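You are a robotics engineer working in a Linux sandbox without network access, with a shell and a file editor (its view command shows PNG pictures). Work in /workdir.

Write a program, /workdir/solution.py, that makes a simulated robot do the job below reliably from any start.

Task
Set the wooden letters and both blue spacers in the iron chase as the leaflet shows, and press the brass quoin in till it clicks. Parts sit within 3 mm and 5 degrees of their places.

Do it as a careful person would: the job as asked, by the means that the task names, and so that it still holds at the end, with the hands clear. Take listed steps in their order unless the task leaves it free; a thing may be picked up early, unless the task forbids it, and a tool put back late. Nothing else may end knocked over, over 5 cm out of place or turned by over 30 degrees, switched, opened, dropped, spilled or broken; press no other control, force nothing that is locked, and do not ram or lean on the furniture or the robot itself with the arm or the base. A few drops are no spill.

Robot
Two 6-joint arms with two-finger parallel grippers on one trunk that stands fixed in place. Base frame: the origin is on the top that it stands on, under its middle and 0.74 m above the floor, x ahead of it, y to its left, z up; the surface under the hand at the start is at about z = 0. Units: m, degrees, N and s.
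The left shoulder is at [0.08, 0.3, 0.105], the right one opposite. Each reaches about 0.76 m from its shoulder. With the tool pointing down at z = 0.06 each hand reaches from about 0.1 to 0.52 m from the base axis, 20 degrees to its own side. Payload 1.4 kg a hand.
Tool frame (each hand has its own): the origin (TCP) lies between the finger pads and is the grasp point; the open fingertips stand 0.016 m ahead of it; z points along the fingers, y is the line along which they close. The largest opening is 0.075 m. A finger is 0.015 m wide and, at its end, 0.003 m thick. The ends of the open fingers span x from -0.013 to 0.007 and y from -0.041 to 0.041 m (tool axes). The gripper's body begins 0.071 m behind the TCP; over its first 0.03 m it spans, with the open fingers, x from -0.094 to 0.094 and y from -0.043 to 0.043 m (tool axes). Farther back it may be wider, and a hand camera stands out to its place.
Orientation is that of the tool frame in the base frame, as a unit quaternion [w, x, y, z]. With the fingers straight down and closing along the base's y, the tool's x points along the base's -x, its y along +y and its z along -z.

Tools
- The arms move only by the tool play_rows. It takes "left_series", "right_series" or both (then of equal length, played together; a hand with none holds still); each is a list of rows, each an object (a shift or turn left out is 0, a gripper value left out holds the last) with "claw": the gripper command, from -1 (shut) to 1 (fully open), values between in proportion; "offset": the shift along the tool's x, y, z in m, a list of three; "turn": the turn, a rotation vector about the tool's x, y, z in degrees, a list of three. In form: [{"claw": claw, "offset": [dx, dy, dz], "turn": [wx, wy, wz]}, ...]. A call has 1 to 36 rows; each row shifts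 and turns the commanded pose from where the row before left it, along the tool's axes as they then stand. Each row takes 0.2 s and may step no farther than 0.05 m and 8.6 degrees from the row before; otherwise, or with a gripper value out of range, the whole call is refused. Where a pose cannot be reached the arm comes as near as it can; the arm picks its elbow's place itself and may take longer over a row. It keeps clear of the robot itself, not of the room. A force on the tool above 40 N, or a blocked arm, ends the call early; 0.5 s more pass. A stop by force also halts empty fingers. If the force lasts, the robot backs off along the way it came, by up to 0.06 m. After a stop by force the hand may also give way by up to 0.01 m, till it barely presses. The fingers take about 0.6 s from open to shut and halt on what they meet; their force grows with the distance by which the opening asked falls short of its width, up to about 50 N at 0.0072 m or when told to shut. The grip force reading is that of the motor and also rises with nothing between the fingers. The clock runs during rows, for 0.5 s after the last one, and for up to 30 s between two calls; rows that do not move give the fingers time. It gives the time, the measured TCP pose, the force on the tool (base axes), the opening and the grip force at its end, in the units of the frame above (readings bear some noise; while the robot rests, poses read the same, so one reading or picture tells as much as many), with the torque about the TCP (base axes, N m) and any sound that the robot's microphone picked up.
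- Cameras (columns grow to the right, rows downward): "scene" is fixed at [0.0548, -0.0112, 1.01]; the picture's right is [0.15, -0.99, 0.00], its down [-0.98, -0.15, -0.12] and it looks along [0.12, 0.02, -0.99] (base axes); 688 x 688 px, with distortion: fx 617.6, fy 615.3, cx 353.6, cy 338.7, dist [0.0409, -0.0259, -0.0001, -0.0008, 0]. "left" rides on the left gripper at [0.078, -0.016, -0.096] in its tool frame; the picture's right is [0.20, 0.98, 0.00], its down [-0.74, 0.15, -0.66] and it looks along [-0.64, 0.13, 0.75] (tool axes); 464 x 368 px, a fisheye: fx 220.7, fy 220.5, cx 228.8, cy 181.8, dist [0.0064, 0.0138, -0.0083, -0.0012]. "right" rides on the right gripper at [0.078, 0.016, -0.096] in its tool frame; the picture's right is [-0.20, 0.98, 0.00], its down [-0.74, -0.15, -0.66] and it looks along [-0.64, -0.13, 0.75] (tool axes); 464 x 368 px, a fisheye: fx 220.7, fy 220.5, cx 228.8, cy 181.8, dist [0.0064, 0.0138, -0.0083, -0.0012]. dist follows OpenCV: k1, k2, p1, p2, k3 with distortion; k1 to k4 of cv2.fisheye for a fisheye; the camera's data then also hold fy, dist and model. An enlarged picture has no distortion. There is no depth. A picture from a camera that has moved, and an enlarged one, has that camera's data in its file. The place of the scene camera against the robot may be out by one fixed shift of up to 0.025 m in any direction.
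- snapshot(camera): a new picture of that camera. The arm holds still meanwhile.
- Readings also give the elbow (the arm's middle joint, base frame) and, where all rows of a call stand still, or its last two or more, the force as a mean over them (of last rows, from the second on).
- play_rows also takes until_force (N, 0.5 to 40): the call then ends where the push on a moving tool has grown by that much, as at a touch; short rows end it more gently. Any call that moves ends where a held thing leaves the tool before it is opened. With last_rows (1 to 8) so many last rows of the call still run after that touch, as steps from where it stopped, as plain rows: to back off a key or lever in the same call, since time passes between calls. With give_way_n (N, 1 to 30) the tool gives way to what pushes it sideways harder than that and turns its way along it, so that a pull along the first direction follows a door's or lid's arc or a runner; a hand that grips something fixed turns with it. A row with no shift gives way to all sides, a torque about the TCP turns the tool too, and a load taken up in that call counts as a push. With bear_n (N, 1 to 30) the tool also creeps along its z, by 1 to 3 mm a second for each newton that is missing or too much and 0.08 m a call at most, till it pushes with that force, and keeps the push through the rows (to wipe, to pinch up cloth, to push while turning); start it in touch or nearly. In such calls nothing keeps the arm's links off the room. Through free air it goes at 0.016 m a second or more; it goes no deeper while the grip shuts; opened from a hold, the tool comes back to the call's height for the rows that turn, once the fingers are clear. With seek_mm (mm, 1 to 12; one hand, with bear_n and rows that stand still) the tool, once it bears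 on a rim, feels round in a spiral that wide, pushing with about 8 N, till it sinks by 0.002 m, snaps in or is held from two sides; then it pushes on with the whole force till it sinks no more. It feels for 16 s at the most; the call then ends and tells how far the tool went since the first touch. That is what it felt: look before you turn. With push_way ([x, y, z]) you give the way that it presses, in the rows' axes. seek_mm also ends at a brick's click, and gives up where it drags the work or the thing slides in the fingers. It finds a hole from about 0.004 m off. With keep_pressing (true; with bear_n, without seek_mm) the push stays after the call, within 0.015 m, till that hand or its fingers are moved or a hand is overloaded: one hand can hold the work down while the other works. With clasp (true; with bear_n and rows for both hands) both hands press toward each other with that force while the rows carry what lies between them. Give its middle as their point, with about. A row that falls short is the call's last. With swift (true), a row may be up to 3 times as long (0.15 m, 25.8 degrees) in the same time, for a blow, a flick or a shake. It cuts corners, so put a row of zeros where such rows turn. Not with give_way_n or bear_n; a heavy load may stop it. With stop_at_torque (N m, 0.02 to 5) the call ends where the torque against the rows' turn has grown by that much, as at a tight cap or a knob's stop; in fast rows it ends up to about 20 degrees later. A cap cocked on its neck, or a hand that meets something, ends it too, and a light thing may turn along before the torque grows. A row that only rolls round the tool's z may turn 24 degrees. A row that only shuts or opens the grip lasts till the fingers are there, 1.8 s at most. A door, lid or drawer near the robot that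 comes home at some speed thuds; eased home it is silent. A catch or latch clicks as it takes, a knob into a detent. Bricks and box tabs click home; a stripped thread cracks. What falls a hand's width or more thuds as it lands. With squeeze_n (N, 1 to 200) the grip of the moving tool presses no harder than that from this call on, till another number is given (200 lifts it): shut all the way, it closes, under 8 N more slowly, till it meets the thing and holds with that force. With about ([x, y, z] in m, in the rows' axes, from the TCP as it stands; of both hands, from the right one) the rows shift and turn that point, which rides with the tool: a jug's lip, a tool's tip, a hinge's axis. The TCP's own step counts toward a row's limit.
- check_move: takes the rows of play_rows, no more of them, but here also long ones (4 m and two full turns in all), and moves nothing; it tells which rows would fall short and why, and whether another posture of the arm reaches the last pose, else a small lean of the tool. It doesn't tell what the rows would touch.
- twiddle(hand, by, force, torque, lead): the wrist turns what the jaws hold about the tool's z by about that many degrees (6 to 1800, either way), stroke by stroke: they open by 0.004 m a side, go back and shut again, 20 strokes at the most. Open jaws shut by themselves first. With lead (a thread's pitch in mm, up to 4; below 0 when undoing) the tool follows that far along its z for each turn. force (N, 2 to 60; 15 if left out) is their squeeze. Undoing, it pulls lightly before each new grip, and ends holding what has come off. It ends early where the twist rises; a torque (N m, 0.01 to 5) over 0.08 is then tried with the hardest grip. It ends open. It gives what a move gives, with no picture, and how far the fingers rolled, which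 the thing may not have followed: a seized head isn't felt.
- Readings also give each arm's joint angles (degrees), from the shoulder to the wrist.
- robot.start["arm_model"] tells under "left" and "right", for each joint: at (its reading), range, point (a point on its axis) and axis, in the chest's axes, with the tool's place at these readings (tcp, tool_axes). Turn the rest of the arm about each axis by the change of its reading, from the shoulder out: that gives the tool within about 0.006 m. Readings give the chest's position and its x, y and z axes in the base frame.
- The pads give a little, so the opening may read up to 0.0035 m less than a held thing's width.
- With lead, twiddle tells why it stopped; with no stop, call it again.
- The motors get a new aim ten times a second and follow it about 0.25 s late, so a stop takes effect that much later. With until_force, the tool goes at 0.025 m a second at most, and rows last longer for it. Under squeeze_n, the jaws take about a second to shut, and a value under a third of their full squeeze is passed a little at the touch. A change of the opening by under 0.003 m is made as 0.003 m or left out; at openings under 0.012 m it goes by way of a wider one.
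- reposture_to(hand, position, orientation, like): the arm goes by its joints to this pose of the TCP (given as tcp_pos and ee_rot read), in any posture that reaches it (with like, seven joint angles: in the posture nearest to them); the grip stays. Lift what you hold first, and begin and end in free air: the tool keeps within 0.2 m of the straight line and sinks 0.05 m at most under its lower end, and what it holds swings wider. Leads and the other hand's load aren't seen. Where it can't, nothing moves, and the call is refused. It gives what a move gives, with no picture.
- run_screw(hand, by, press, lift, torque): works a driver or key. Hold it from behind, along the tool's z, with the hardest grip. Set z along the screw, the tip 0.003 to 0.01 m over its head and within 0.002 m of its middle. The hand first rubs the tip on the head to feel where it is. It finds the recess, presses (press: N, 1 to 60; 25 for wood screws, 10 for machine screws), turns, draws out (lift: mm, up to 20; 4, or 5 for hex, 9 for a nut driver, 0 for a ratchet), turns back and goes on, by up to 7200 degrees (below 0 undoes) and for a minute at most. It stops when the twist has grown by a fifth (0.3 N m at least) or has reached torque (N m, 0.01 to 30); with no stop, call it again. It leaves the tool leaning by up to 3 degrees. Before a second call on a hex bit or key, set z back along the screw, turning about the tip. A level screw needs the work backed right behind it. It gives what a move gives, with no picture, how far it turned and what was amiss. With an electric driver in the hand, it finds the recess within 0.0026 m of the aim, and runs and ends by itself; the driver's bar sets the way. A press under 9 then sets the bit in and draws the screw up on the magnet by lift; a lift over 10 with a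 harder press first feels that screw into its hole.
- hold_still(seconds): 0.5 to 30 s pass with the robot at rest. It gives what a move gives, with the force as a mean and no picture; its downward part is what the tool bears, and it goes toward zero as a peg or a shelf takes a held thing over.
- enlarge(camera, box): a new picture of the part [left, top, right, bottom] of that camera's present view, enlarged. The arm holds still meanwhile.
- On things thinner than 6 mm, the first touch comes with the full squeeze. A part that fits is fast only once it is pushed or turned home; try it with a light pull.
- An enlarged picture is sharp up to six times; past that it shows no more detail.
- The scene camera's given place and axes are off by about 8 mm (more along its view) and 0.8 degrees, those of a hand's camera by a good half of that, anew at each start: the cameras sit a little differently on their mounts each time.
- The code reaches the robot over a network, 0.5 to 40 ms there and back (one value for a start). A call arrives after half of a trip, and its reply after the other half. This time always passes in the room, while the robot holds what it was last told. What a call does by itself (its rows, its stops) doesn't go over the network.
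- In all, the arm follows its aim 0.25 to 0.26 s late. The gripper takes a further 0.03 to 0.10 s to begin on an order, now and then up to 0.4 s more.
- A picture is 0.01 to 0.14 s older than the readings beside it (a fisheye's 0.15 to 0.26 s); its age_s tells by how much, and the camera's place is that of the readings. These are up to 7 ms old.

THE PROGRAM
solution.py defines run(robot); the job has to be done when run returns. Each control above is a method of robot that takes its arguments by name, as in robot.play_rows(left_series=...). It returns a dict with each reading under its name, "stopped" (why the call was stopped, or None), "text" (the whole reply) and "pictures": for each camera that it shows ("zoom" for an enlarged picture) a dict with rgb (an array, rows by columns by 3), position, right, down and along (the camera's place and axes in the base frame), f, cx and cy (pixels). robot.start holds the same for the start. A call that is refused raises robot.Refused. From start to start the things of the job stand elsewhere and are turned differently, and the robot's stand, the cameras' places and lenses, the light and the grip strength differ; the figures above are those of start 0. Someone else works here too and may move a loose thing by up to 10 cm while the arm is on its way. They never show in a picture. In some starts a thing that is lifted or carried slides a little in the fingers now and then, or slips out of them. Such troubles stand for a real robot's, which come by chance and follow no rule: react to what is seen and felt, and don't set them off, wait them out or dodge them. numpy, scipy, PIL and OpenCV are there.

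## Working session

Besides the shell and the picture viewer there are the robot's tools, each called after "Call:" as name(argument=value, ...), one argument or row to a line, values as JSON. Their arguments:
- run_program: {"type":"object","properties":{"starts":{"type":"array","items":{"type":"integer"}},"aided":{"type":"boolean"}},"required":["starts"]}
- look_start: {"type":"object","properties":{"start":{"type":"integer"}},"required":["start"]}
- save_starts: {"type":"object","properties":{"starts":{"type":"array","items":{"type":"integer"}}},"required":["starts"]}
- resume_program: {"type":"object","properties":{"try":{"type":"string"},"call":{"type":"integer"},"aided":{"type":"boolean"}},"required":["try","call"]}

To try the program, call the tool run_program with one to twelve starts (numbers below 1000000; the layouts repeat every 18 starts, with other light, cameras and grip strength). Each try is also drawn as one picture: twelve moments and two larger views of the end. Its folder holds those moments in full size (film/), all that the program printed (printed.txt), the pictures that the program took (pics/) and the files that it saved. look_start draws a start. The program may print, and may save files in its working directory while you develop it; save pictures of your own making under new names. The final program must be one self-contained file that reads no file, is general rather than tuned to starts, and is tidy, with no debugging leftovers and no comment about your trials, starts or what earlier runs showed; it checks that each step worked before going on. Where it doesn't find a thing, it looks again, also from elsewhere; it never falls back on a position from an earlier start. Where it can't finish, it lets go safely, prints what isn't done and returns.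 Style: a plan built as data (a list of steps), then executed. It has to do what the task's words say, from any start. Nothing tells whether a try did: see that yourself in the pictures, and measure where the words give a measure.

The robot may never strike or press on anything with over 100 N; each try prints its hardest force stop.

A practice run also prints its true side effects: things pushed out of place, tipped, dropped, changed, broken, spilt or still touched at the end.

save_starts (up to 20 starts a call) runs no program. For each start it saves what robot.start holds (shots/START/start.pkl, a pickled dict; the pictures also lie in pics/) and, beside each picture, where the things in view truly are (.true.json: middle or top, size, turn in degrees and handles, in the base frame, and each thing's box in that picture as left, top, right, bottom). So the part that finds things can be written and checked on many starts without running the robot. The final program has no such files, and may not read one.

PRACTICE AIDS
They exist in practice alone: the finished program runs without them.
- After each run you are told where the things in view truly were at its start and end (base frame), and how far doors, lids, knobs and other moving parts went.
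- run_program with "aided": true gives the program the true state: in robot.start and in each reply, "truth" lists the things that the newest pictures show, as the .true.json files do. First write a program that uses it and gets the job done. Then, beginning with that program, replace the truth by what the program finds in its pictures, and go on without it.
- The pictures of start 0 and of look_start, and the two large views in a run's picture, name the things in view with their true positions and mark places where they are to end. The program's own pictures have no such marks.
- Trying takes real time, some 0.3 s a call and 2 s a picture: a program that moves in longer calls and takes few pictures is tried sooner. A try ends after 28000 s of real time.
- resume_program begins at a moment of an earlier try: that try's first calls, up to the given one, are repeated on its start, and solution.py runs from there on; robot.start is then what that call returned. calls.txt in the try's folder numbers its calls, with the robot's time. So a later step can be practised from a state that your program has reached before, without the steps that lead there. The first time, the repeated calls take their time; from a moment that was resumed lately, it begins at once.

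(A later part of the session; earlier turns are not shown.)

Call:
run_program(
  starts=[3,12,13,14,16,17],
  aided=true,
)

```text
start 3: the program ran to its end; ended at 667 s after 455 calls; force stops 0; side effects: none; picture: runs/023_start3/film.png
truly, at the start (base frame, m): blue spacer middle [0.374, -0.016, 0.01], turned -39.0 degrees; letter e block middle [0.335, -0.129, 0.012], turned 128.0 degrees; letter l block middle [0.189, 0.058, 0.012], turned -175.0 degrees; letter i block middle [0.295, -0.221, 0.012], turned 140.0 degrees; letter g block middle [0.423, 0.251, 0.012], turned 158.0 degrees; letter a block middle [0.391, 0.113, 0.012], turned 110.0 degrees; letter r block middle [0.202, -0.234, 0.012], turned 135.0 degrees; letter f block middle [0.332, 0.175, 0.012], turned -27.0 degrees; blue spacer middle [0.332, -0.295, 0.01], turned 170.0 degrees; spring quoin middle [0.206, -0.104, 0.01], turned 74.0 degrees; paper fence middle [0.427, 0.36, 0.008], turned -90.0 degrees; thumb nut middle [0.342, 0.355, 0.008], turned -90.0 degrees; bearing block middle [0.348, 0.42, 0.018], turned -88.0 degrees; bearing cap middle [0.442, 0.42, 0.008], turned -93.0 degrees; thumb nut middle [0.257, 0.355, 0.008], turned -90.0 degrees; bearing block middle [0.256, 0.42, 0.018], turned -92.0 degrees
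truly, at the end (base frame, m): blue spacer middle [0.277, 0.128, 0.016], turned -90.0 degrees; letter e block middle [0.277, 0.106, 0.018], turned -90.0 degrees; letter l block middle [0.277, 0.086, 0.018], turned -90.0 degrees; letter i block middle [0.277, 0.07, 0.018], turned -90.0 degrees; letter g block middle [0.277, 0.05, 0.018], turned -90.0 degrees; letter a block middle [0.277, 0.022, 0.018], turned -90.0 degrees; letter r block middle [0.277, -0.005, 0.018], turned -90.0 degrees; letter f block middle [0.277, -0.026, 0.018], turned -90.0 degrees; blue spacer middle [0.277, -0.046, 0.016], turned -90.0 degrees; spring quoin middle [0.277, -0.069, 0.016], turned 90.0 degrees; bearing block middle [0.256, 0.42, 0.018], turned -92.0 degrees; bearing block middle [0.348, 0.42, 0.018], turned -88.0 degrees; thumb nut middle [0.257, 0.355, 0.008], turned -90.0 degrees; thumb nut middle [0.342, 0.355, 0.008], turned -90.0 degrees; bearing cap middle [0.442, 0.42, 0.008], turned -93.0 degrees; paper fence middle [0.427, 0.36, 0.008], turned -90.0 degrees
set the G in place 5: the G is not where it was
Done.

start 12: the program ran to its end; ended at 1106 s after 665 calls; force stops 0; side effects: gm block4 tipped; gm block4 was pushed out of place; picture: runs/023_start12/film.png
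truly, at the start (base frame, m): blue spacer middle [0.311, 0.173, 0.01], turned 34.0 degrees; letter e block middle [0.298, 0.028, 0.012], turned 117.0 degrees; letter l block middle [0.132, -0.049, 0.012], turned -42.0 degrees; letter i block middle [0.173, -0.187, 0.012], turned -16.0 degrees; letter g block middle [0.39, 0.216, 0.012], turned 75.0 degrees; letter a block middle [0.276, 0.337, 0.012], turned -30.0 degrees; letter r block middle [0.375, 0.07, 0.012], turned -176.0 degrees; letter f block middle [0.279, 0.276, 0.012], turned -37.0 degrees; blue spacer middle [0.321, -0.173, 0.01], turned -157.0 degrees; spring quoin middle [0.334, -0.052, 0.01], turned 74.0 degrees; paper fence middle [0.377, 0.41, 0.008], turned -90.0 degrees; thumb nut middle [0.292, 0.405, 0.008], turned -90.0 degrees; bearing cap middle [0.392, 0.47, 0.008], turned -93.0 degrees; bearing block middle [0.298, 0.47, 0.018], turned -88.0 degrees; leaflet middle [0.559, 0.119, 0.133], turned -97.0 degrees; thumb nut middle [0.207, 0.405, 0.008], turned -90.0 degrees
truly, at the end (base frame, m): blue spacer middle [0.227, 0.178, 0.016], turned -90.0 degrees; letter e block middle [0.227, 0.156, 0.018], turned -90.0 degrees; letter l block middle [0.227, 0.135, 0.018], turned -90.0 degrees; letter i block middle [0.227, 0.12, 0.018], turned 90.0 degrees; letter g block middle [0.227, 0.1, 0.018], turned -90.0 degrees; letter a block middle [0.227, 0.072, 0.018], turned -90.0 degrees; letter r block middle [0.227, 0.045, 0.018], turned -90.0 degrees; letter f block middle [0.227, 0.023, 0.018], turned -91.0 degrees; blue spacer middle [0.227, 0.003, 0.016], turned -89.0 degrees; spring quoin middle [0.227, -0.019, 0.016], turned 90.0 degrees; bearing block middle [0.206, 0.53, 0.018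], turned -92.0 degrees; bearing block middle [0.206, 0.47, 0.018], turned -92.0 degrees; bearing block middle [0.298, 0.53, 0.018], turned -88.0 degrees; bearing block middle [0.302, 0.487, 0.009], turned -85.0 degrees; thumb nut middle [0.207, 0.405, 0.008], turned -90.0 degrees; thumb nut middle [0.286, 0.395, 0.008], turned -90.0 degrees
set the A in place 6: the left arm stopped: stopped in row 8 (left hand): the held thing left the tool; the commanded pose is now the measured one
set the A in place 6: the left hand did not get to its place
set the A in place 6: the left hand did not get to its place
set the A in place 6: the left hand did not get to its place
set the A in place 6: the left hand did not get to its place
set the A in place 6: the left hand did not get to its place
set the A in place 6: the left hand did not get to its place
set the A in place 6: the left hand did not get to its place
set the A in place 6: the left arm stopped: out of reach
Done.

start 13: the program ran to its end; ended at 727 s after 468 calls; force stops 0; side effects: none; picture: runs/023_start13/film.png
truly, at the start (base frame, m): blue spacer middle [0.193, 0.041, 0.01], turned 143.0 degrees; letter e block middle [0.467, 0.09, 0.012], turned -20.0 degrees; letter l block middle [0.212, -0.171, 0.012], turned 3.0 degrees; letter i block middle [0.212, -0.011, 0.012], turned 114.0 degrees; letter g block middle [0.455, 0.241, 0.012], turned -27.0 degrees; letter a block middle [0.138, 0.198, 0.012], turned 105.0 degrees; letter r block middle [0.417, -0.026, 0.012], turned 68.0 degrees; letter f block middle [0.337, 0.141, 0.012], turned 174.0 degrees; blue spacer middle [0.254, -0.208, 0.01], turned 15.0 degrees; spring quoin middle [0.363, 0.047, 0.01], turned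 78.0 degrees; paper fence middle [0.427, 0.46, 0.008], turned -90.0 degrees; thumb nut middle [0.342, 0.455, 0.008], turned -90.0 degrees; thumb nut middle [0.257, 0.455, 0.008], turned -90.0 degrees; bearing block middle [0.348, 0.52, 0.018], turned -88.0 degrees; bearing cap middle [0.442, 0.52, 0.008], turned -93.0 degrees; leaflet middle [0.613, 0.124, 0.133], turned -92.0 degrees
truly, at the end (base frame, m): blue spacer middle [0.277, 0.228, 0.016], turned -90.0 degrees; letter e block middle [0.277, 0.206, 0.018], turned -90.0 degrees; letter l block middle [0.277, 0.186, 0.018], turned -90.0 degrees; letter i block middle [0.277, 0.17, 0.018], turned 90.0 degrees; letter g block middle [0.277, 0.15, 0.018], turned -90.0 degrees; letter a block middle [0.277, 0.122, 0.018], turned -90.0 degrees; letter r block middle [0.277, 0.095, 0.018], turned -90.0 degrees; letter f block middle [0.277, 0.074, 0.018], turned -90.0 degrees; blue spacer middle [0.277, 0.054, 0.016], turned 90.0 degrees; spring quoin middle [0.277, 0.031, 0.016], turned 90.0 degrees; bearing block middle [0.256, 0.52, 0.018], turned -92.0 degrees; thumb nut middle [0.257, 0.455, 0.008], turned -90.0 degrees; bearing block middle [0.348, 0.52, 0.018], turned -88.0 degrees; thumb nut middle [0.342, 0.455, 0.008], turned -90.0 degrees; bearing cap middle [0.442, 0.52, 0.008], turned -93.0 degrees; paper fence middle [0.427, 0.46, 0.008], turned -90.0 degrees
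set the A in place 6: the right arm stopped: out of reach
stand back: the right arm stopped: out of reach
set the A in place 6: the right arm stopped: out of reach
Done.

start 14: the program ran to its end; ended at 584 s after 403 calls; force stops 0; side effects: none; picture: runs/023_start14/film.png
truly, at the start (base frame, m): blue spacer middle [0.411, 0.003, 0.01], turned -53.0 degrees; letter e block middle [0.417, 0.321, 0.012], turned 46.0 degrees; letter l block middle [0.338, -0.225, 0.012], turned 152.0 degrees; letter i block middle [0.057, -0.094, 0.012], turned -2.0 degrees; letter g block middle [0.43, 0.243, 0.012], turned 55.0 degrees; letter a block middle [0.308, 0.266, 0.012], turned -119.0 degrees; letter r block middle [0.251, -0.121, 0.012], turned -131.0 degrees; letter f block middle [0.172, 0.339, 0.012], turned 74.0 degrees; blue spacer middle [0.347, -0.142, 0.01], turned -61.0 degrees; spring quoin middle [0.153, 0.061, 0.01], turned 154.0 degrees; paper fence middle [0.427, 0.41, 0.008], turned -90.0 degrees; thumb nut middle [0.342, 0.405, 0.008], turned -90.0 degrees; bearing block middle [0.348, 0.47, 0.018], turned -88.0 degrees; thumb nut middle [0.257, 0.405, 0.008], turned -90.0 degrees; bearing cap middle [0.442, 0.47, 0.008], turned -93.0 degrees; bearing block middle [0.256, 0.47, 0.018], turned -92.0 degrees
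truly, at the end (base frame, m): blue spacer middle [0.277, 0.178, 0.016], turned -90.0 degrees; letter e block middle [0.277, 0.156, 0.018], turned -90.0 degrees; letter l block middle [0.277, 0.136, 0.018], turned -90.0 degrees; letter i block middle [0.277, 0.12, 0.018], turned -90.0 degrees; letter g block middle [0.277, 0.1, 0.018], turned -90.0 degrees; letter a block middle [0.277, 0.072, 0.018], turned -90.0 degrees; letter r block middle [0.277, 0.045, 0.018], turned -90.0 degrees; letter f block middle [0.277, 0.024, 0.018], turned -90.0 degrees; blue spacer middle [0.277, 0.004, 0.016], turned -90.0 degrees; spring quoin middle [0.277, -0.019, 0.016], turned 91.0 degrees; bearing block middle [0.256, 0.47, 0.018], turned -92.0 degrees; thumb nut middle [0.257, 0.405, 0.008], turned -90.0 degrees; bearing block middle [0.348, 0.47, 0.018], turned -88.0 degrees; thumb nut middle [0.342, 0.405, 0.008], turned -90.0 degrees; bearing cap middle [0.442, 0.53, 0.008], turned -93.0 degrees; bearing cap middle [0.442, 0.47, 0.008], turned -93.0 degrees
Done.

start 16: the program ran to its end; ended at 608 s after 421 calls; force stops 0; side effects: none; picture: runs/023_start16/film.png
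truly, at the start (base frame, m): blue spacer middle [0.253, 0.225, 0.01], turned -74.0 degrees; letter e block middle [0.21, 0.091, 0.012], turned 145.0 degrees; letter l block middle [0.268, -0.232, 0.012], turned -151.0 degrees; letter i block middle [0.193, -0.056, 0.012], turned 99.0 degrees; letter g block middle [0.356, 0.157, 0.012], turned 24.0 degrees; letter a block middle [0.333, -0.226, 0.012], turned -55.0 degrees; letter r block middle [0.189, -0.153, 0.012], turned 102.0 degrees; letter f block middle [0.328, 0.292, 0.012], turned -142.0 degrees; blue spacer middle [0.372, 0.062, 0.01], turned 171.0 degrees; spring quoin middle [0.291, -0.154, 0.01], turned 55.0 degrees; paper fence middle [0.427, 0.36, 0.008], turned -90.0 degrees; thumb nut middle [0.342, 0.355, 0.008], turned -90.0 degrees; bearing block middle [0.348, 0.42, 0.018], turned -88.0 degrees; bearing cap middle [0.442, 0.42, 0.008], turned -93.0 degrees; thumb nut middle [0.257, 0.355, 0.008], turned -90.0 degrees; bearing block middle [0.256, 0.42, 0.018], turned -92.0 degrees
truly, at the end (base frame, m): blue spacer middle [0.277, -0.047, 0.016], turned -90.0 degrees; letter e block middle [0.277, 0.106, 0.018], turned -90.0 degrees; letter l block middle [0.277, 0.086, 0.018], turned -90.0 degrees; letter i block middle [0.277, 0.07, 0.018], turned 90.0 degrees; letter g block middle [0.277, 0.05, 0.018], turned -90.0 degrees; letter a block middle [0.277, 0.022, 0.018], turned -90.0 degrees; letter r block middle [0.277, -0.005, 0.018], turned -90.0 degrees; letter f block middle [0.277, -0.027, 0.018], turned -90.0 degrees; blue spacer middle [0.277, 0.128, 0.016], turned 90.0 degrees; spring quoin middle [0.277, -0.069, 0.016], turned 89.0 degrees; bearing block middle [0.256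, 0.48, 0.018], turned -92.0 degrees; bearing block middle [0.256, 0.42, 0.018], turned -92.0 degrees; bearing block middle [0.348, 0.48, 0.018], turned -88.0 degrees; thumb nut middle [0.257, 0.355, 0.008], turned -90.0 degrees; bearing block middle [0.348, 0.42, 0.018], turned -88.0 degrees; thumb nut middle [0.342, 0.355, 0.008], turned -90.0 degrees
Done.

start 17: the program ran to its end; ended at 614 s after 417 calls; force stops 0; side effects: none; picture: runs/023_start17/film.png
truly, at the start (base frame, m): blue spacer middle [0.358, 0.192, 0.01], turned 98.0 degrees; letter e block middle [0.454, 0.137, 0.012], turned 13.0 degrees; letter l block middle [0.123, -0.051, 0.012], turned -9.0 degrees; letter i block middle [0.319, 0.24, 0.012], turned -43.0 degrees; letter g block middle [0.209, -0.027, 0.012], turned 163.0 degrees; letter a block middle [0.326, -0.188, 0.012], turned 145.0 degrees; letter r block middle [0.287, -0.284, 0.012], turned 25.0 degrees; letter f block middle [0.278, 0.286, 0.012], turned 90.0 degrees; blue spacer middle [0.2, -0.174, 0.01], turned -169.0 degrees; spring quoin middle [0.412, -0.045, 0.01], turned 10.0 degrees; paper fence middle [0.427, 0.36, 0.008], turned -90.0 degrees; thumb nut middle [0.342, 0.355, 0.008], turned -90.0 degrees; bearing block middle [0.348, 0.42, 0.018], turned -88.0 degrees; bearing cap middle [0.442, 0.42, 0.008], turned -93.0 degrees; thumb nut middle [0.257, 0.355, 0.008], turned -90.0 degrees; bearing block middle [0.256, 0.42, 0.018], turned -92.0 degrees
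truly, at the end (base frame, m): blue spacer middle [0.277, 0.128, 0.016], turned 90.0 degrees; letter e block middle [0.277, 0.106, 0.018], turned -90.0 degrees; letter l block middle [0.277, 0.086, 0.018], turned -90.0 degrees; letter i block middle [0.277, 0.07, 0.018], turned -90.0 degrees; letter g block middle [0.277, 0.05, 0.018], turned -90.0 degrees; letter a block middle [0.277, 0.022, 0.018], turned -90.0 degrees; letter r block middle [0.277, -0.005, 0.018], turned -90.0 degrees; letter f block middle [0.277, -0.026, 0.018], turned -90.0 degrees; blue spacer middle [0.277, -0.046, 0.016], turned -90.0 degrees; spring quoin middle [0.277, -0.069, 0.016], turned 90.0 degrees; bearing block middle [0.256, 0.48, 0.018], turned -92.0 degrees; bearing block middle [0.256, 0.42, 0.018], turned -92.0 degrees; bearing block middle [0.348, 0.48, 0.018], turned -88.0 degrees; bearing block middle [0.348, 0.42, 0.018], turned -88.0 degrees; thumb nut middle [0.257, 0.355, 0.008], turned -90.0 degrees; thumb nut middle [0.342, 0.355, 0.008], turned -90.0 degrees
Done.
```

```bash
cd /workdir; ls; wc -l src/*.py dev/z_debug.py; cat build.sh; cat dev/sum.sh; dev/sum.sh 023
```

```text
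build.sh
dbg.txt
dev
pics
runs
shots
solution.py
src
start0
   69 src/a_geometry.py
  241 src/b_shapes.py
  239 src/c_vision.py
  234 src/d_arm.py
  272 src/e_bench.py
  236 src/f_plan.py
  349 src/g_job.py
   92 dev/z_debug.py
 1732 total
#!/bin/bash
# ./build.sh [dev]
cd /workdir
if [ "$1" = dev ]; then
  cat src/[a-y]_*.py > dev/full.py
  cat dev/full.py dev/z_debug.py | sed 's/^    def call(\*\*k):/&/' > solution.py
else cat src/[a-y]_*.py > solution.py; fi
python3 -c "exec(open('solution.py').read())"
#!/bin/bash
# dev/sum.sh 019
for d in /workdir/runs/$1_start*; do echo "== $d"; grep -hE "TROUBLE|EXAMINE|INJECT|Traceback|NOTE|REFUSED|UNSEEN|END|Error|stopover|roll|aside" $d/dbg.txt | cut -c1-${2:-220}; grep -h "  row" $d/dbg.txt | tail -1 | cut -c1-400; tail -1 $d/printed.txt | cut -c1-200; done
== /workdir/runs/023_start12
[ 86 115.1 p50] PLAN 1 E stopover left cost 0.32 0.0 w 22 from [304.53  34.42   0.  ] 117 to [322.  24.   0.] 0 up [0. 0. 1.] [0. 0. 1.] t 1.1
[265 376.5 p123] NOTE play_rows stopped in row 8 (left hand): the held thing left the tool; the commanded pose is now the measured one ['stopped in row 8 (left hand): the held thing left the tool; the commanded pose is n
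[265 376.5 p123] TROUBLE the left arm stopped: stopped in row 8 (left hand): the held thing left the tool; the commanded pose is now the measured one
[273 384.4 p127]   UNSEEN [('letter a block', [0.22, 0.372, 0.012], 137.0, 180)]
[285 414.1 p130] EXAMINE 4 [('A', 0.72, 0.0, [0.02, 0.0, -1.0], 'TRUE err [ 0.03  0.31 -1.36] yaw -18.0 tilt 180')]
[289 421.8 p132]   UNSEEN [('letter a block', [0.22, 0.372, 0.012], 137.0, 180)]
[289 421.8 p132] PLAN 5 A stopover left cost 26.54 8.71 w 36 from [226.43 379.49  22.04] 119 to [142.   58.   14.7] 90 up [ 0.  0. -1.] [1. 0. 0.] t 14.8
[309 463.2 p141] TROUBLE the left hand did not get to its place
[315 473.1 p144]   UNSEEN [('letter a block', [0.22, 0.372, 0.012], 137.0, 180)]
[315 473.1 p144] PLAN 5 A stopover left cost 28.1 8.71 w 36 from [225.52 379.2   22.04] 118 to [142.   58.   14.7] 90 up [ 0.  0. -1.] [1. 0. 0.] t 12.9
[327 503.6 p149] TROUBLE the left hand did not get to its place
[332 513.5 p151]   UNSEEN [('letter a block', [0.22, 0.372, 0.012], 137.0, 180)]
[332 513.5 p151] PLAN 5 A stopover left cost 29.6 8.71 w 36 from [225.49 379.46  22.04] 118 to [142.   58.   14.7] 90 up [ 0.  0. -1.] [1. 0. 0.] t 12.1
[352 552.5 p160] TROUBLE the left hand did not get to its place
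[358 562.7 p163]   UNSEEN [('letter a block', [0.22, 0.372, 0.012], 137.0, 180)]
[358 562.7 p163] PLAN 5 A stopover left cost 29.92 7.91 w 29 from [224.73 378.76  22.04] 119 to [142.  58.  18.] 180 up [ 0.  0. -1.] [ 0. -1.  0.] t 12.9
[374 598.2 p170] TROUBLE the left hand did not get to its place
[379 606.5 p172]   UNSEEN [('letter a block', [0.22, 0.372, 0.012], 137.0, 180)]
[379 606.5 p172] PLAN 5 A stopover left cost 31.04 8.71 w 36 from [226.71 380.07  22.04] 118 to [142.   58.   14.7] 90 up [ 0.  0. -1.] [1. 0. 0.] t 12.4
[391 636.6 p177] TROUBLE the left hand did not get to its place
[396 646.4 p179]   UNSEEN [('letter a block', [0.22, 0.372, 0.012], 137.0, 180)]
[396 646.4 p179] PLAN 5 A stopover left cost 31.35 7.91 w 29 from [226.45 380.1   22.04] 118 to [142.  58.  18.] 180 up [ 0.  0. -1.] [ 0. -1.  0.] t 12.9
[412 681.6 p186] TROUBLE the left hand did not get to its place
[417 689.7 p188]   UNSEEN [('letter a block', [0.22, 0.372, 0.012], 137.0, 180)]
[417 689.7 p188] PLAN 5 A stopover left cost 32.84 7.91 w 29 from [226.83 379.79  22.04] 118 to [142.  58.  18.] 180 up [ 0.  0. -1.] [ 0. -1.  0.] t 15.4
[431 725.4 p194] TROUBLE the left hand did not get to its place
[436 733.8 p196]   UNSEEN [('letter a block', [0.22, 0.372, 0.012], 137.0, 180)]
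[436 733.8 p196] PLAN 5 A stopover left cost 33.5 8.51 w 36 from [227.86 380.45  22.04] 118 to [109.34  85.    14.7 ] -30 up [ 0.  0. -1.] [-1.  0.  0.] t 15.8
[453 779.2 p202] NOTE play_rows None ["left hand out of reach, approached as far as the arm can: row 25 (row 25: the arm would meet the robot's body; short by 0.009 m and 2.0 degrees)"]
[453 779.2 p202] TROUBLE the left arm stopped: out of reach
[659 1092.2 p281] NOTE play_rows None ['heard: snap']
[665 1105.9 p283] END 702 144 MB 226
[665 1105.9 p283]   row [('spacer', 0.95, 0.2, -0.0), ('E', 0.99, 0.2, -0.0), ('L', 0.7, 0.2, 0.0), ('I', 0.73, 0.0, -0.0), ('G', 0.84, 0.1, -0.0), ('A', 0.82, -0.3, -0.0), ('R', 0.84, -0.0, -0.0), ('F', 0.8, -0.3, -0.0), ('spacer', 1.0, -0.3, 0.0), ('quoin', 0.77, 0.4, -0.0)]
Done.
== /workdir/runs/023_start13
[221 314.7 p104] PLAN 5 A stopover right cost 4.5 0.0 w 29 from [133.67 210.15   0.  ] 105 to [158. 108.   0.] 30 up [0. 0. 1.] [0. 0. 1.] t 1.4
[226 329.4 p105] NOTE play_rows None ["right hand out of reach, approached as far as the arm can: row 4 (row 4: the arm would meet the robot's body; short by 0.009 m and 1.0 degrees)"]
[226 329.4 p105] TROUBLE the right arm stopped: out of reach
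[227 330.4 p105] NOTE play_rows None ['right hand out of reach, approached as far as the arm can: row 2 (row 2: joint 4 at its end (1 is at the shoulder); short by 0.007 m and 0.0 degrees)']
[227 330.4 p105] TROUBLE the right arm stopped: out of reach
[232 341.7 p107] PLAN 5 A stopover right cost 5.72 3.05 w 36 from [133.66 210.14   0.  ] 105 to [182.  76.   0.] -30 up [0. 0. 1.] [0. 0. 1.] t 1.6
[239 357.4 p109] NOTE play_rows None ["right hand out of reach, approached as far as the arm can: row 4 (row 4: the arm would meet the robot's body; short by 0.004 m and 0.0 degrees)"]
[239 357.4 p109] TROUBLE the right arm stopped: out of reach
[246 370.8 p111] PLAN 5 A stopover right cost 6.3 2.25 w 29 from [133.74 210.35   0.  ] 105 to [158. 108.   0.] 180 up [0. 0. 1.] [0. 0. 1.] t 1.6
[331 508.9 p145] PLAN 7 F stopover left cost 0.32 0.0 w 18 from [333.09 154.74   0.  ] 174 to [184. 100.   0.] 0 up [0. 0. 1.] [0. 0. 1.] t 2.0
[462 714.0 p194] NOTE play_rows None ['heard: snap']
[468 726.6 p196] END 444 34 MB 189
[468 726.6 p196]   row [('spacer', 0.96, 0.2, 0.0), ('E', 0.99, 0.4, 0.0), ('L', 0.78, 0.3, 0.0), ('I', 0.74, 0.2, 0.0), ('G', 0.85, 0.2, 0.0), ('A', 0.81, -0.2, 0.0), ('R', 0.85, -0.2, 0.0), ('F', 0.81, -0.6, 0.0), ('spacer', 0.92, -0.9, 0.0), ('quoin', 0.6, 0.5, 0.0)]
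Done.
== /workdir/runs/023_start14
[397 571.9 p172] NOTE play_rows None ['heard: snap']
[403 584.4 p174] END 370 26 MB 188
[403 584.4 p174]   row [('spacer', 1.0, 0.0, 0.0), ('E', 1.0, -0.1, 0.0), ('L', 0.73, -0.1, 0.0), ('I', 0.72, -0.3, 0.0), ('G', 0.84, -0.3, 0.0), ('A', 0.81, -0.6, 0.0), ('R', 0.85, -0.7, 0.0), ('F', 0.8, -1.0, 0.0), ('spacer', 0.92, -1.1, 0.0), ('quoin', 0.78, 0.3, 0.0)]
Done.
== /workdir/runs/023_start16
[281 395.2 p130] PLAN 7 F stopover left cost 0.46 0.0 w 18 from [318.19 284.73   0.  ] -142 to [174. 104.   0.] 150 up [0. 0. 1.] [0. 0. 1.] t 2.0
[415 595.1 p181] NOTE play_rows None ['heard: snap']
[421 607.6 p183] END 391 30 MB 188
[421 607.6 p183]   row [('spacer', 0.97, 0.1, -0.0), ('E', 1.0, -0.1, -0.0), ('L', 0.76, -0.2, -0.0), ('I', 0.72, -0.3, 0.0), ('G', 0.83, -0.2, -0.0), ('A', 0.9, -0.6, -0.0), ('R', 0.84, -0.6, 0.0), ('F', 0.79, -0.5, -0.0), ('spacer', 1.0, -0.6, 0.0), ('quoin', 0.77, 0.3, 0.0)]
Done.
== /workdir/runs/023_start17
[238 339.9 p110] PLAN 6 R stopover right cost 0.43 0.0 w 25 from [ 278.49 -282.96    0.  ] 25 to [178. -94.   0.] 0 up [0. 0. 1.] [0. 0. 1.] t 1.8
[411 602.0 p177] NOTE play_rows None ['heard: snap']
[417 614.3 p179] END 391 25 MB 188
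[417 614.3 p179]   row [('spacer', 0.9, -0.5, 0.0), ('E', 0.99, 0.1, 0.0), ('L', 0.64, 0.1, 0.0), ('I', 0.74, -0.1, 0.0), ('G', 0.86, -0.0, 0.0), ('A', 0.82, -0.4, 0.0), ('R', 0.89, -0.4, 0.0), ('F', 1.0, -0.8, 0.0), ('spacer', 0.86, 0.3, 0.0), ('quoin', 0.98, 0.4, 0.0)]
Done.
== /workdir/runs/023_start3
[187 257.6 p92] PLAN 4 G stopover left cost 0.57 0.0 w 27 from [430.76 256.75   0.  ] 158 to [194.  98.   0.] 0 up [0. 0. 1.] [0. 0. 1.] t 1.5
[191 268.8 p93] TROUBLE the G is not where it was
[196 276.1 p96] PLAN 4 G stopover left cost 0.5 0.0 w 27 from [423.13 192.51   0.  ] 159 to [194.  98.   0.] 150 up [0. 0. 1.] [0. 0. 1.] t 1.5
[251 362.8 p118] PLAN 5 A stopover left cost 0.4 0.0 w 29 from [398.55 119.11   0.  ] 110 to [376.   0.   0.] 120 up [0. 0. 1.] [0. 0. 1.] t 1.1
[449 654.5 p195] NOTE play_rows None ['heard: snap']
[455 667.0 p197] END 413 29 MB 189
[455 667.0 p197]   row [('spacer', 1.0, 0.0, 0.0), ('E', 0.94, 0.1, 0.0), ('L', 0.69, 0.1, -0.0), ('I', 0.71, -0.1, 0.0), ('G', 0.83, -0.1, 0.0), ('A', 0.77, -0.4, -0.0), ('R', 0.76, -0.4, 0.0), ('F', 0.99, -0.8, 0.0), ('spacer', 0.78, -0.4, 0.0), ('quoin', 0.75, 0.4, 0.0)]
Done.
```

```bash
cd /workdir; cat src/a_geometry.py src/b_shapes.py
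```

```text
"""Sets FRAGILE in the iron chase, as the leaflet shows, and locks it with the quoin."""
from dataclasses import dataclass, replace
from functools import partial
from itertools import product

import cv2
import numpy as np
from scipy.spatial.transform import Rotation

MM = 0.001
DEG = np.pi / 180
UP = np.array([0.0, 0.0, 1.0])


# ------------------------------------------------------------------ poses

def pose(position=(0, 0, 0), turn=(0, 0, 0)):
    """A 4 x 4 pose from a position and a rotation vector or matrix."""
    turn = np.asarray(turn, float)
    T = np.eye(4)
    T[:3, :3] = turn if turn.ndim == 2 else cv2.Rodrigues(turn)[0]
    T[:3, 3] = position
    return T


def flat(x, y, yaw, z=0.0):
    return pose((x, y, z), (0, 0, yaw))


def nudge(v):
    """The pose of six numbers: a shift, then a rotation vector."""
    return pose(v[:3], v[3:6])


def inv(T):
    return pose(-T[:3, :3].T @ T[:3, 3], T[:3, :3].T)


def apply(T, points):
    return np.asarray(points, float) @ T[:3, :3].T + T[:3, 3]


def rotvec(R):
    return Rotation.from_matrix(R[:3, :3]).as_rotvec()


def gap(A, B):
    """Shift and turn from pose A to pose B, along the axes they are given in."""
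    return np.r_[B[:3, 3] - A[:3, 3], rotvec(B[:3, :3] @ A[:3, :3].T)]


def yaw_of(T):
    return np.arctan2(T[1, 0] - T[0, 1], T[0, 0] + T[1, 1])


def raised(T, height):
    return pose((0, 0, height)) @ T


def wrap(angle):
    return (angle + np.pi) % (2 * np.pi) - np.pi


def spread(*sigmas):
    return np.diag(np.square(np.hstack(sigmas)))


norm = np.linalg.norm


# ------------------------------------------------------------------ what the things look like

LIGHT, RED, WARM = range(3)                  # the colour cues that edges are sought in
LENGTH, BODY, RELIEF = 36 * MM, 20 * MM, 2.8 * MM
CHASE_HALF = np.array([120.9, 30.3]) * MM    # outside, half length and half width
WELL_HALF = np.array([108.9, 18.3]) * MM     # inside
FLOOR, RIM = 6 * MM, 15.4 * MM               # heights over the table
TIP = 16 * MM                                # fingertips ahead of the TCP

ROW = ["spacer", "E", "L", "I", "G", "A", "R", "F", "spacer", "quoin"]     # as the leaflet shows it

# Outlines of the mirrored letters in mm, x and y in turn; a second list is a hole.
GLYPHS = {
    "E": [[-8.3, 15.4, -8.3, 10.5, 4.4, 10.5, 4.4, 2.7, -7.4, 2.7, -7.4, -2.3, 4.4, -2.3,
           4.4, -10.5, -9.1, -10.5, -9.1, -15.4, 9.1, -15.4, 9.1, 15.4]],
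    "L": [[8.1, 15.4, 3.5, 15.4, 3.5, -10.5, -8.1, -10.5, -8.1, -15.4, 8.1, -15.4]],
    "I": [[-3.4, 15.4, -3.4, -15.4, 3.4, -15.4, 3.4, 15.4]],
    "G": [[-2.3, 15.4, -5.0, 14.8, -8.2, 13.0, -10.1, 10.7, -11.3, 7.8, -6.9, 6.1, -4.7, 9.2,
           -2.2, 10.4, 1.0, 10.5, 3.9, 9.1, 5.9, 6.3, 6.7, 3.5, 6.9, -1.9, 6.1, -5.7, 4.4, -8.6,
           2.0, -10.2, -1.6, -10.6, -4.3, -10.0, -7.2, -8.1, -7.2, -3.8, -1.5, -3.8, -1.5, 0.7,
           -11.9, 0.7, -11.9, -10.2, -10.1, -12.1, -6.3, -14.3, -2.8, -15.3, 1.3, -15.4,
           3.8, -14.9, 7.4, -12.9, 9.8, -9.8, 10.9, -7.3, 11.7, -3.4, 11.9, 0.3, 11.3, 6.1,
           9.1, 10.9, 7.0, 13.1, 4.4, 14.6, 1.0, 15.4]],
    "A": [[-3.1, 15.4, -12.8, -15.4, -7.5, -15.4, -5.1, -7.6, 5.1, -7.6, 7.5, -15.4,
           12.8, -15.4, 3.1, 15.4], [0.0, 10.2, 3.7, -2.6, -3.7, -2.6]],
    "R": [[-5.7, 14.5, -8.7, 11.8, -9.7, 9.1, -10.0, 6.2, -9.6, 3.1, -7.4, -0.9, -4.8, -2.6,
           -11.0, -15.4, -5.5, -15.4, -0.1, -3.7, 5.9, -3.7, 5.9, -15.4, 10.7, -15.4, 10.7, 15.4,
           -2.8, 15.4], [-4.2, 9.1, -1.4, 10.5, 5.8, 10.5, 5.8, 1.3, -1.5, 1.3, -3.4, 2.0,
                         -4.7, 3.7, -5.0, 6.5]],
    "F": [[-7.4, 15.4, -7.4, 10.5, 3.1, 10.5, 3.1, 0.9, -7.1, 0.9, -7.1, -4.1, 3.1, -4.1,
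           3.1, -15.4, 7.4, -15.4, 7.4, 15.4]],
}
WIDTHS = {"spacer": 22.0 * MM, "quoin": 20.0 * MM, "E": 21.7 * MM, "L": 19.7 * MM, "I": 11.8 * MM,
          "G": 27.2 * MM, "A": 29.4 * MM, "R": 25.2 * MM, "F": 18.3 * MM}
PLACES = [sum(WIDTHS[k] for k in ROW[:i]) + WIDTHS[kind] / 2 - WELL_HALF[0] for i, kind in enumerate(ROW)]


class Edges:
    """Points on edges. Each row: place, step along the edge, the normals of its two faces,
    the way out of the shape, a cue and that cue's contrast (inside less outside)."""

    def __init__(self, rows):
        self.rows = np.asarray(rows, float).reshape(-1, 17)
        self.at, self.step, self.face_a, self.face_b, self.out = np.split(self.rows[:, :15], 5, 1)
        self.cue, self.contrast = self.rows[:, 15].astype(int), self.rows[:, 16]
        self.painted = (self.face_a == self.face_b).all(1)

    def __len__(self):
        return len(self.rows)

    def __getitem__(self, which):
        return Edges(self.rows[which])

    def moved(self, T):
        rows = self.rows.copy()
        rows[:, :15] = (rows[:, :15].reshape(-1, 3) @ T[:3, :3].T).reshape(-1, 15)
        rows[:, :3] += T[:3, 3]
        return Edges(rows)


def joined(edge_sets):
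    return Edges(np.vstack([np.empty((0, 17))] + [e.rows for e in edge_sets]))


def line_edges(a, b, face_a, face_b, out, look, pitch):
    count = max(1, round(norm(b - a) / pitch))
    step = (b - a) / count
    return Edges([np.r_[a + (i + 0.5) * step, step, face_a, face_b, out, look] for i in range(count)])


def solid_moved(solid, T, grown=0.0):
    """A convex solid is a list of planes: outward normal, then distance."""
    normals = solid[:, :3] @ T[:3, :3].T
    return np.c_[normals, solid[:, 3] + normals @ T[:3, 3] + grown]


@dataclass
class Shape:
    edges: Edges
    solids: list

    def moved(self, T, grown=0.0):
        return Shape(self.edges.moved(T), [solid_moved(solid, T, grown) for solid in self.solids])

    def __add__(self, other):
        return Shape(joined([self.edges, other.edges]), self.solids + other.solids)


NOTHING = Shape(joined([]), [])


def frustum(foot, head, look=(LIGHT, -0.5), pitch=2 * MM):
    """The body between two level rectangles, each given as (x from, x to, y from, y to, z)."""
    corners = np.array([[[r[i], r[2 + j], r[4]] for i, j in np.ndindex(2, 2)] for r in (foot, head)])
    corners = corners.reshape(2, 2, 2, 3)
    planes, sets = np.zeros((3, 2, 4)), []
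    for axis, side in np.ndindex(3, 2):
        a, b, c, d = corners.take(side, axis).reshape(4, 3)
        normal = np.cross(d - a, c - b)
        normal *= np.sign(normal @ (a - corners.mean((0, 1, 2)))) / norm(normal)
        planes[axis, side] = *normal, normal @ a
    for (i, j), (side_i, side_j) in product([(0, 1), (0, 2), (1, 2)], np.ndindex(2, 2)):
        face_a, face_b = planes[i, side_i, :3], planes[j, side_j, :3]
        sets.append(line_edges(*corners.take(side_j, j).take(side_i, i), face_a, face_b,
                               face_a + face_b, look, pitch))
    return Shape(joined(sets), [planes.reshape(6, 4)])


def box(low, high, *how):
    span = low[0], high[0], low[1], high[1]
    return frustum((*span, low[2]), (*span, high[2]), *how)


def paint(outline, z, look, pitch=1.5 * MM):
    """A level outline that runs anticlockwise round the paint."""
    corners = np.c_[outline, np.full(len(outline), z)]
    return Shape(joined(line_edges(a, b, UP, UP, np.cross(b - a, UP) / norm(b - a), look, pitch)
                        for a, b in zip(corners, np.roll(corners, -1, 0))), [])


def rectangle(half_x, half_y):
    return np.array([[-1, -1], [1, -1], [1, 1], [-1, 1]]) * [half_x, half_y]


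def part_shape(kind):
    """A part's frame stands in the middle of its foot; y points to the top of the letter."""
    half = np.array([WIDTHS[kind], LENGTH]) / 2 - 0.2 * MM     # the edges are rounded
    look = {"spacer": (WARM, -0.5), "quoin": (WARM, 0.4)}.get(kind, (WARM, 0.2))
    shape = box((*-half, 0), (*half, BODY), look)
    if kind == "quoin":
        shape += paint(rectangle(0.8 * MM, 16 * MM), BODY, (LIGHT, -0.4))
    for outline in GLYPHS.get(kind, []):
        shape += paint(np.reshape(outline, (-1, 2)) * MM, BODY + RELIEF, (RED, 0.3))
    return shape


def chase_shape():
    """The chase's frame stands in its middle; x runs from the first spacer to the quoin.
    The edges of its foot are left out, as they are lost in its shadow."""
    (a, b), (c, d), iron = CHASE_HALF, WELL_HALF, (LIGHT, -0.4)
    circle = np.linspace(0, 2 * np.pi, 12, endpoint=False)
    bolt = np.c_[np.cos(circle), np.sin(circle)] * 4.4 * MM + [a + 12 * MM, 0]
    half = box((a - 5 * MM, -12 * MM, 0), (a + 22 * MM, 12 * MM, 5.2 * MM), iron)
    half += paint(bolt, 8.2 * MM, (LIGHT, 0.4))
    half.solids += box((-a, d, 0), (a, b, RIM)).solids + box((c, -b, 0), (a, b, RIM)).solids
    shape = (half + half.moved(flat(0, 0, np.pi))
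             + Shape(box((-a, -b, 0), (a, b, RIM), iron, 3 * MM).edges, box((-a, -b, 0), (a, b, FLOOR)).solids)
             + paint(rectangle(a, b), RIM, (WARM, -0.12), 6 * MM)
             + paint(rectangle(c + 1.2 * MM, d + 1.2 * MM), RIM, (LIGHT, -0.15), 4 * MM))
    return Shape(shape.edges[shape.edges.at[:, 2] > 5 * MM], shape.solids)


# Cuts through one finger of the shut gripper, in the tool frame: x from, x to, y from, y to, z.
FINGER_CUTS = np.array([[-4.7, 7.0, -0.3, 2.8, 16.0], [-29.9, 6.9, 1.0, 7.5, -10.6],
                        [-47.1, 7.4, 2.0, 16.1, -32.0], [-70.0, 8.0, 2.0, 32.0, -71.0]]) * MM


def finger_shape(side):
    cuts = FINGER_CUTS * [1, 1, side, side, 1]
    shape = sum((frustum(a, b, pitch=1.3 * MM) for a, b in zip(cuts, cuts[1:])), NOTHING)
    edges = shape.edges
    lengthwise = (edges.step[:, 2] != 0) & (edges.at[:, 2] > cuts[2, 4])
    return Shape(edges[lengthwise | (edges.at[:, 2] > TIP - 0.1 * MM)], shape.solids)


SHAPES = {kind: part_shape(kind) for kind in WIDTHS} | {"chase": chase_shape()}
FINGERS = {side: finger_shape(side) for side in (1, -1)}
ONE_WAY = set(GLYPHS) - {"I"}                # these don't look the same after half a turn
HOUSING = box((-0.094, -0.06, -0.17), (0.012, 0.06, -0.066))


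def gripper_shape(opening):
    """The fingers, and the housing as a thing that hides others."""
    return sum((finger.moved(pose((0, side * opening / 2, 0))) for side, finger in FINGERS.items()),
               Shape(NOTHING.edges, HOUSING.solids))


def finger_points():
    cuts = [[np.interp(-z, -FINGER_CUTS[:, 4], column) for column in FINGER_CUTS.T]
            for z in TIP - np.r_[0:40:3, 55, 70] * MM]
    return np.array([(x, y, z) for x0, x1, y0, y1, z in cuts for y in (y0, y1)
                     for x in np.linspace(x0, x1, 2 + int((x1 - x0) / (4 * MM)))])


FINGER_POINTS = finger_points()
BODY_CUTS = [(-0.094, 0.01, 0.05, -0.071), (0.01, 0.094, 0.03, -0.08),      # x from, x to, half width, z
             (-0.115, 0.04, 0.04, -0.17), (-0.05, 0.05, 0.05, -0.27)]
BODY_POINTS = np.array([(x, y, z) for x0, x1, half, z in BODY_CUTS
                        for x in np.linspace(x0, x1, 7) for y in np.linspace(-half, half, 7)])


def gripper_points(opening):
    """Points all over the gripper, to check what it would touch."""
    finger = FINGER_POINTS + (0, opening / 2, 0)
    return np.vstack([finger, finger * (1, -1, 1), BODY_POINTS])


@dataclass(eq=False)
class Part:
    kind: str
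    pose: np.ndarray
    match: float = 1.0      # how well its edges and its paint fitted the pictures it was last seen in
    paint: float = 0.0

    @property
    def shape(self):
        return SHAPES[self.kind].moved(self.pose)

    @property
    def size(self):
        return np.array([WIDTHS[self.kind], LENGTH, BODY])

    @property
    def centre(self):
        return apply(self.pose, (0, 0, BODY / 2))

    @property
    def corners(self):
        top = BODY + RELIEF * (self.kind in GLYPHS)
        return apply(self.pose, [(*xy, z) for xy in rectangle(*self.size[:2] / 2) for z in (0, top)])

    @property
    def upright(self):
        return self.pose[2, 2] > 0.99

    def turned(self, turn):
        """The part turned about its centre by a rotation vector along its own axes."""
        centre = pose((0, 0, BODY / 2))
        return Part(self.kind, self.pose @ centre @ pose(turn=turn) @ inv(centre))

    def set_on(self, x, y, z=0.0):
        """The part with its centre over a place and its lowest corner at that height."""
        shift = np.r_[(x, y) - self.centre[:2], z - self.corners[:, 2].min()]
        return Part(self.kind, pose(shift) @ self.pose)


def rests(kind):
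    """The ways a part can lie: upright, on a side, on an end, on the other side and end, and face down."""
    turns = np.array([(0, 0, 0), (0, 90, 0), (90, 0, 0), (0, -90, 0), (-90, 0, 0), (180, 0, 0)]) * DEG
    return [Part(kind, np.eye(4)).turned(turn).set_on(0, 0) for turn in turns]
```

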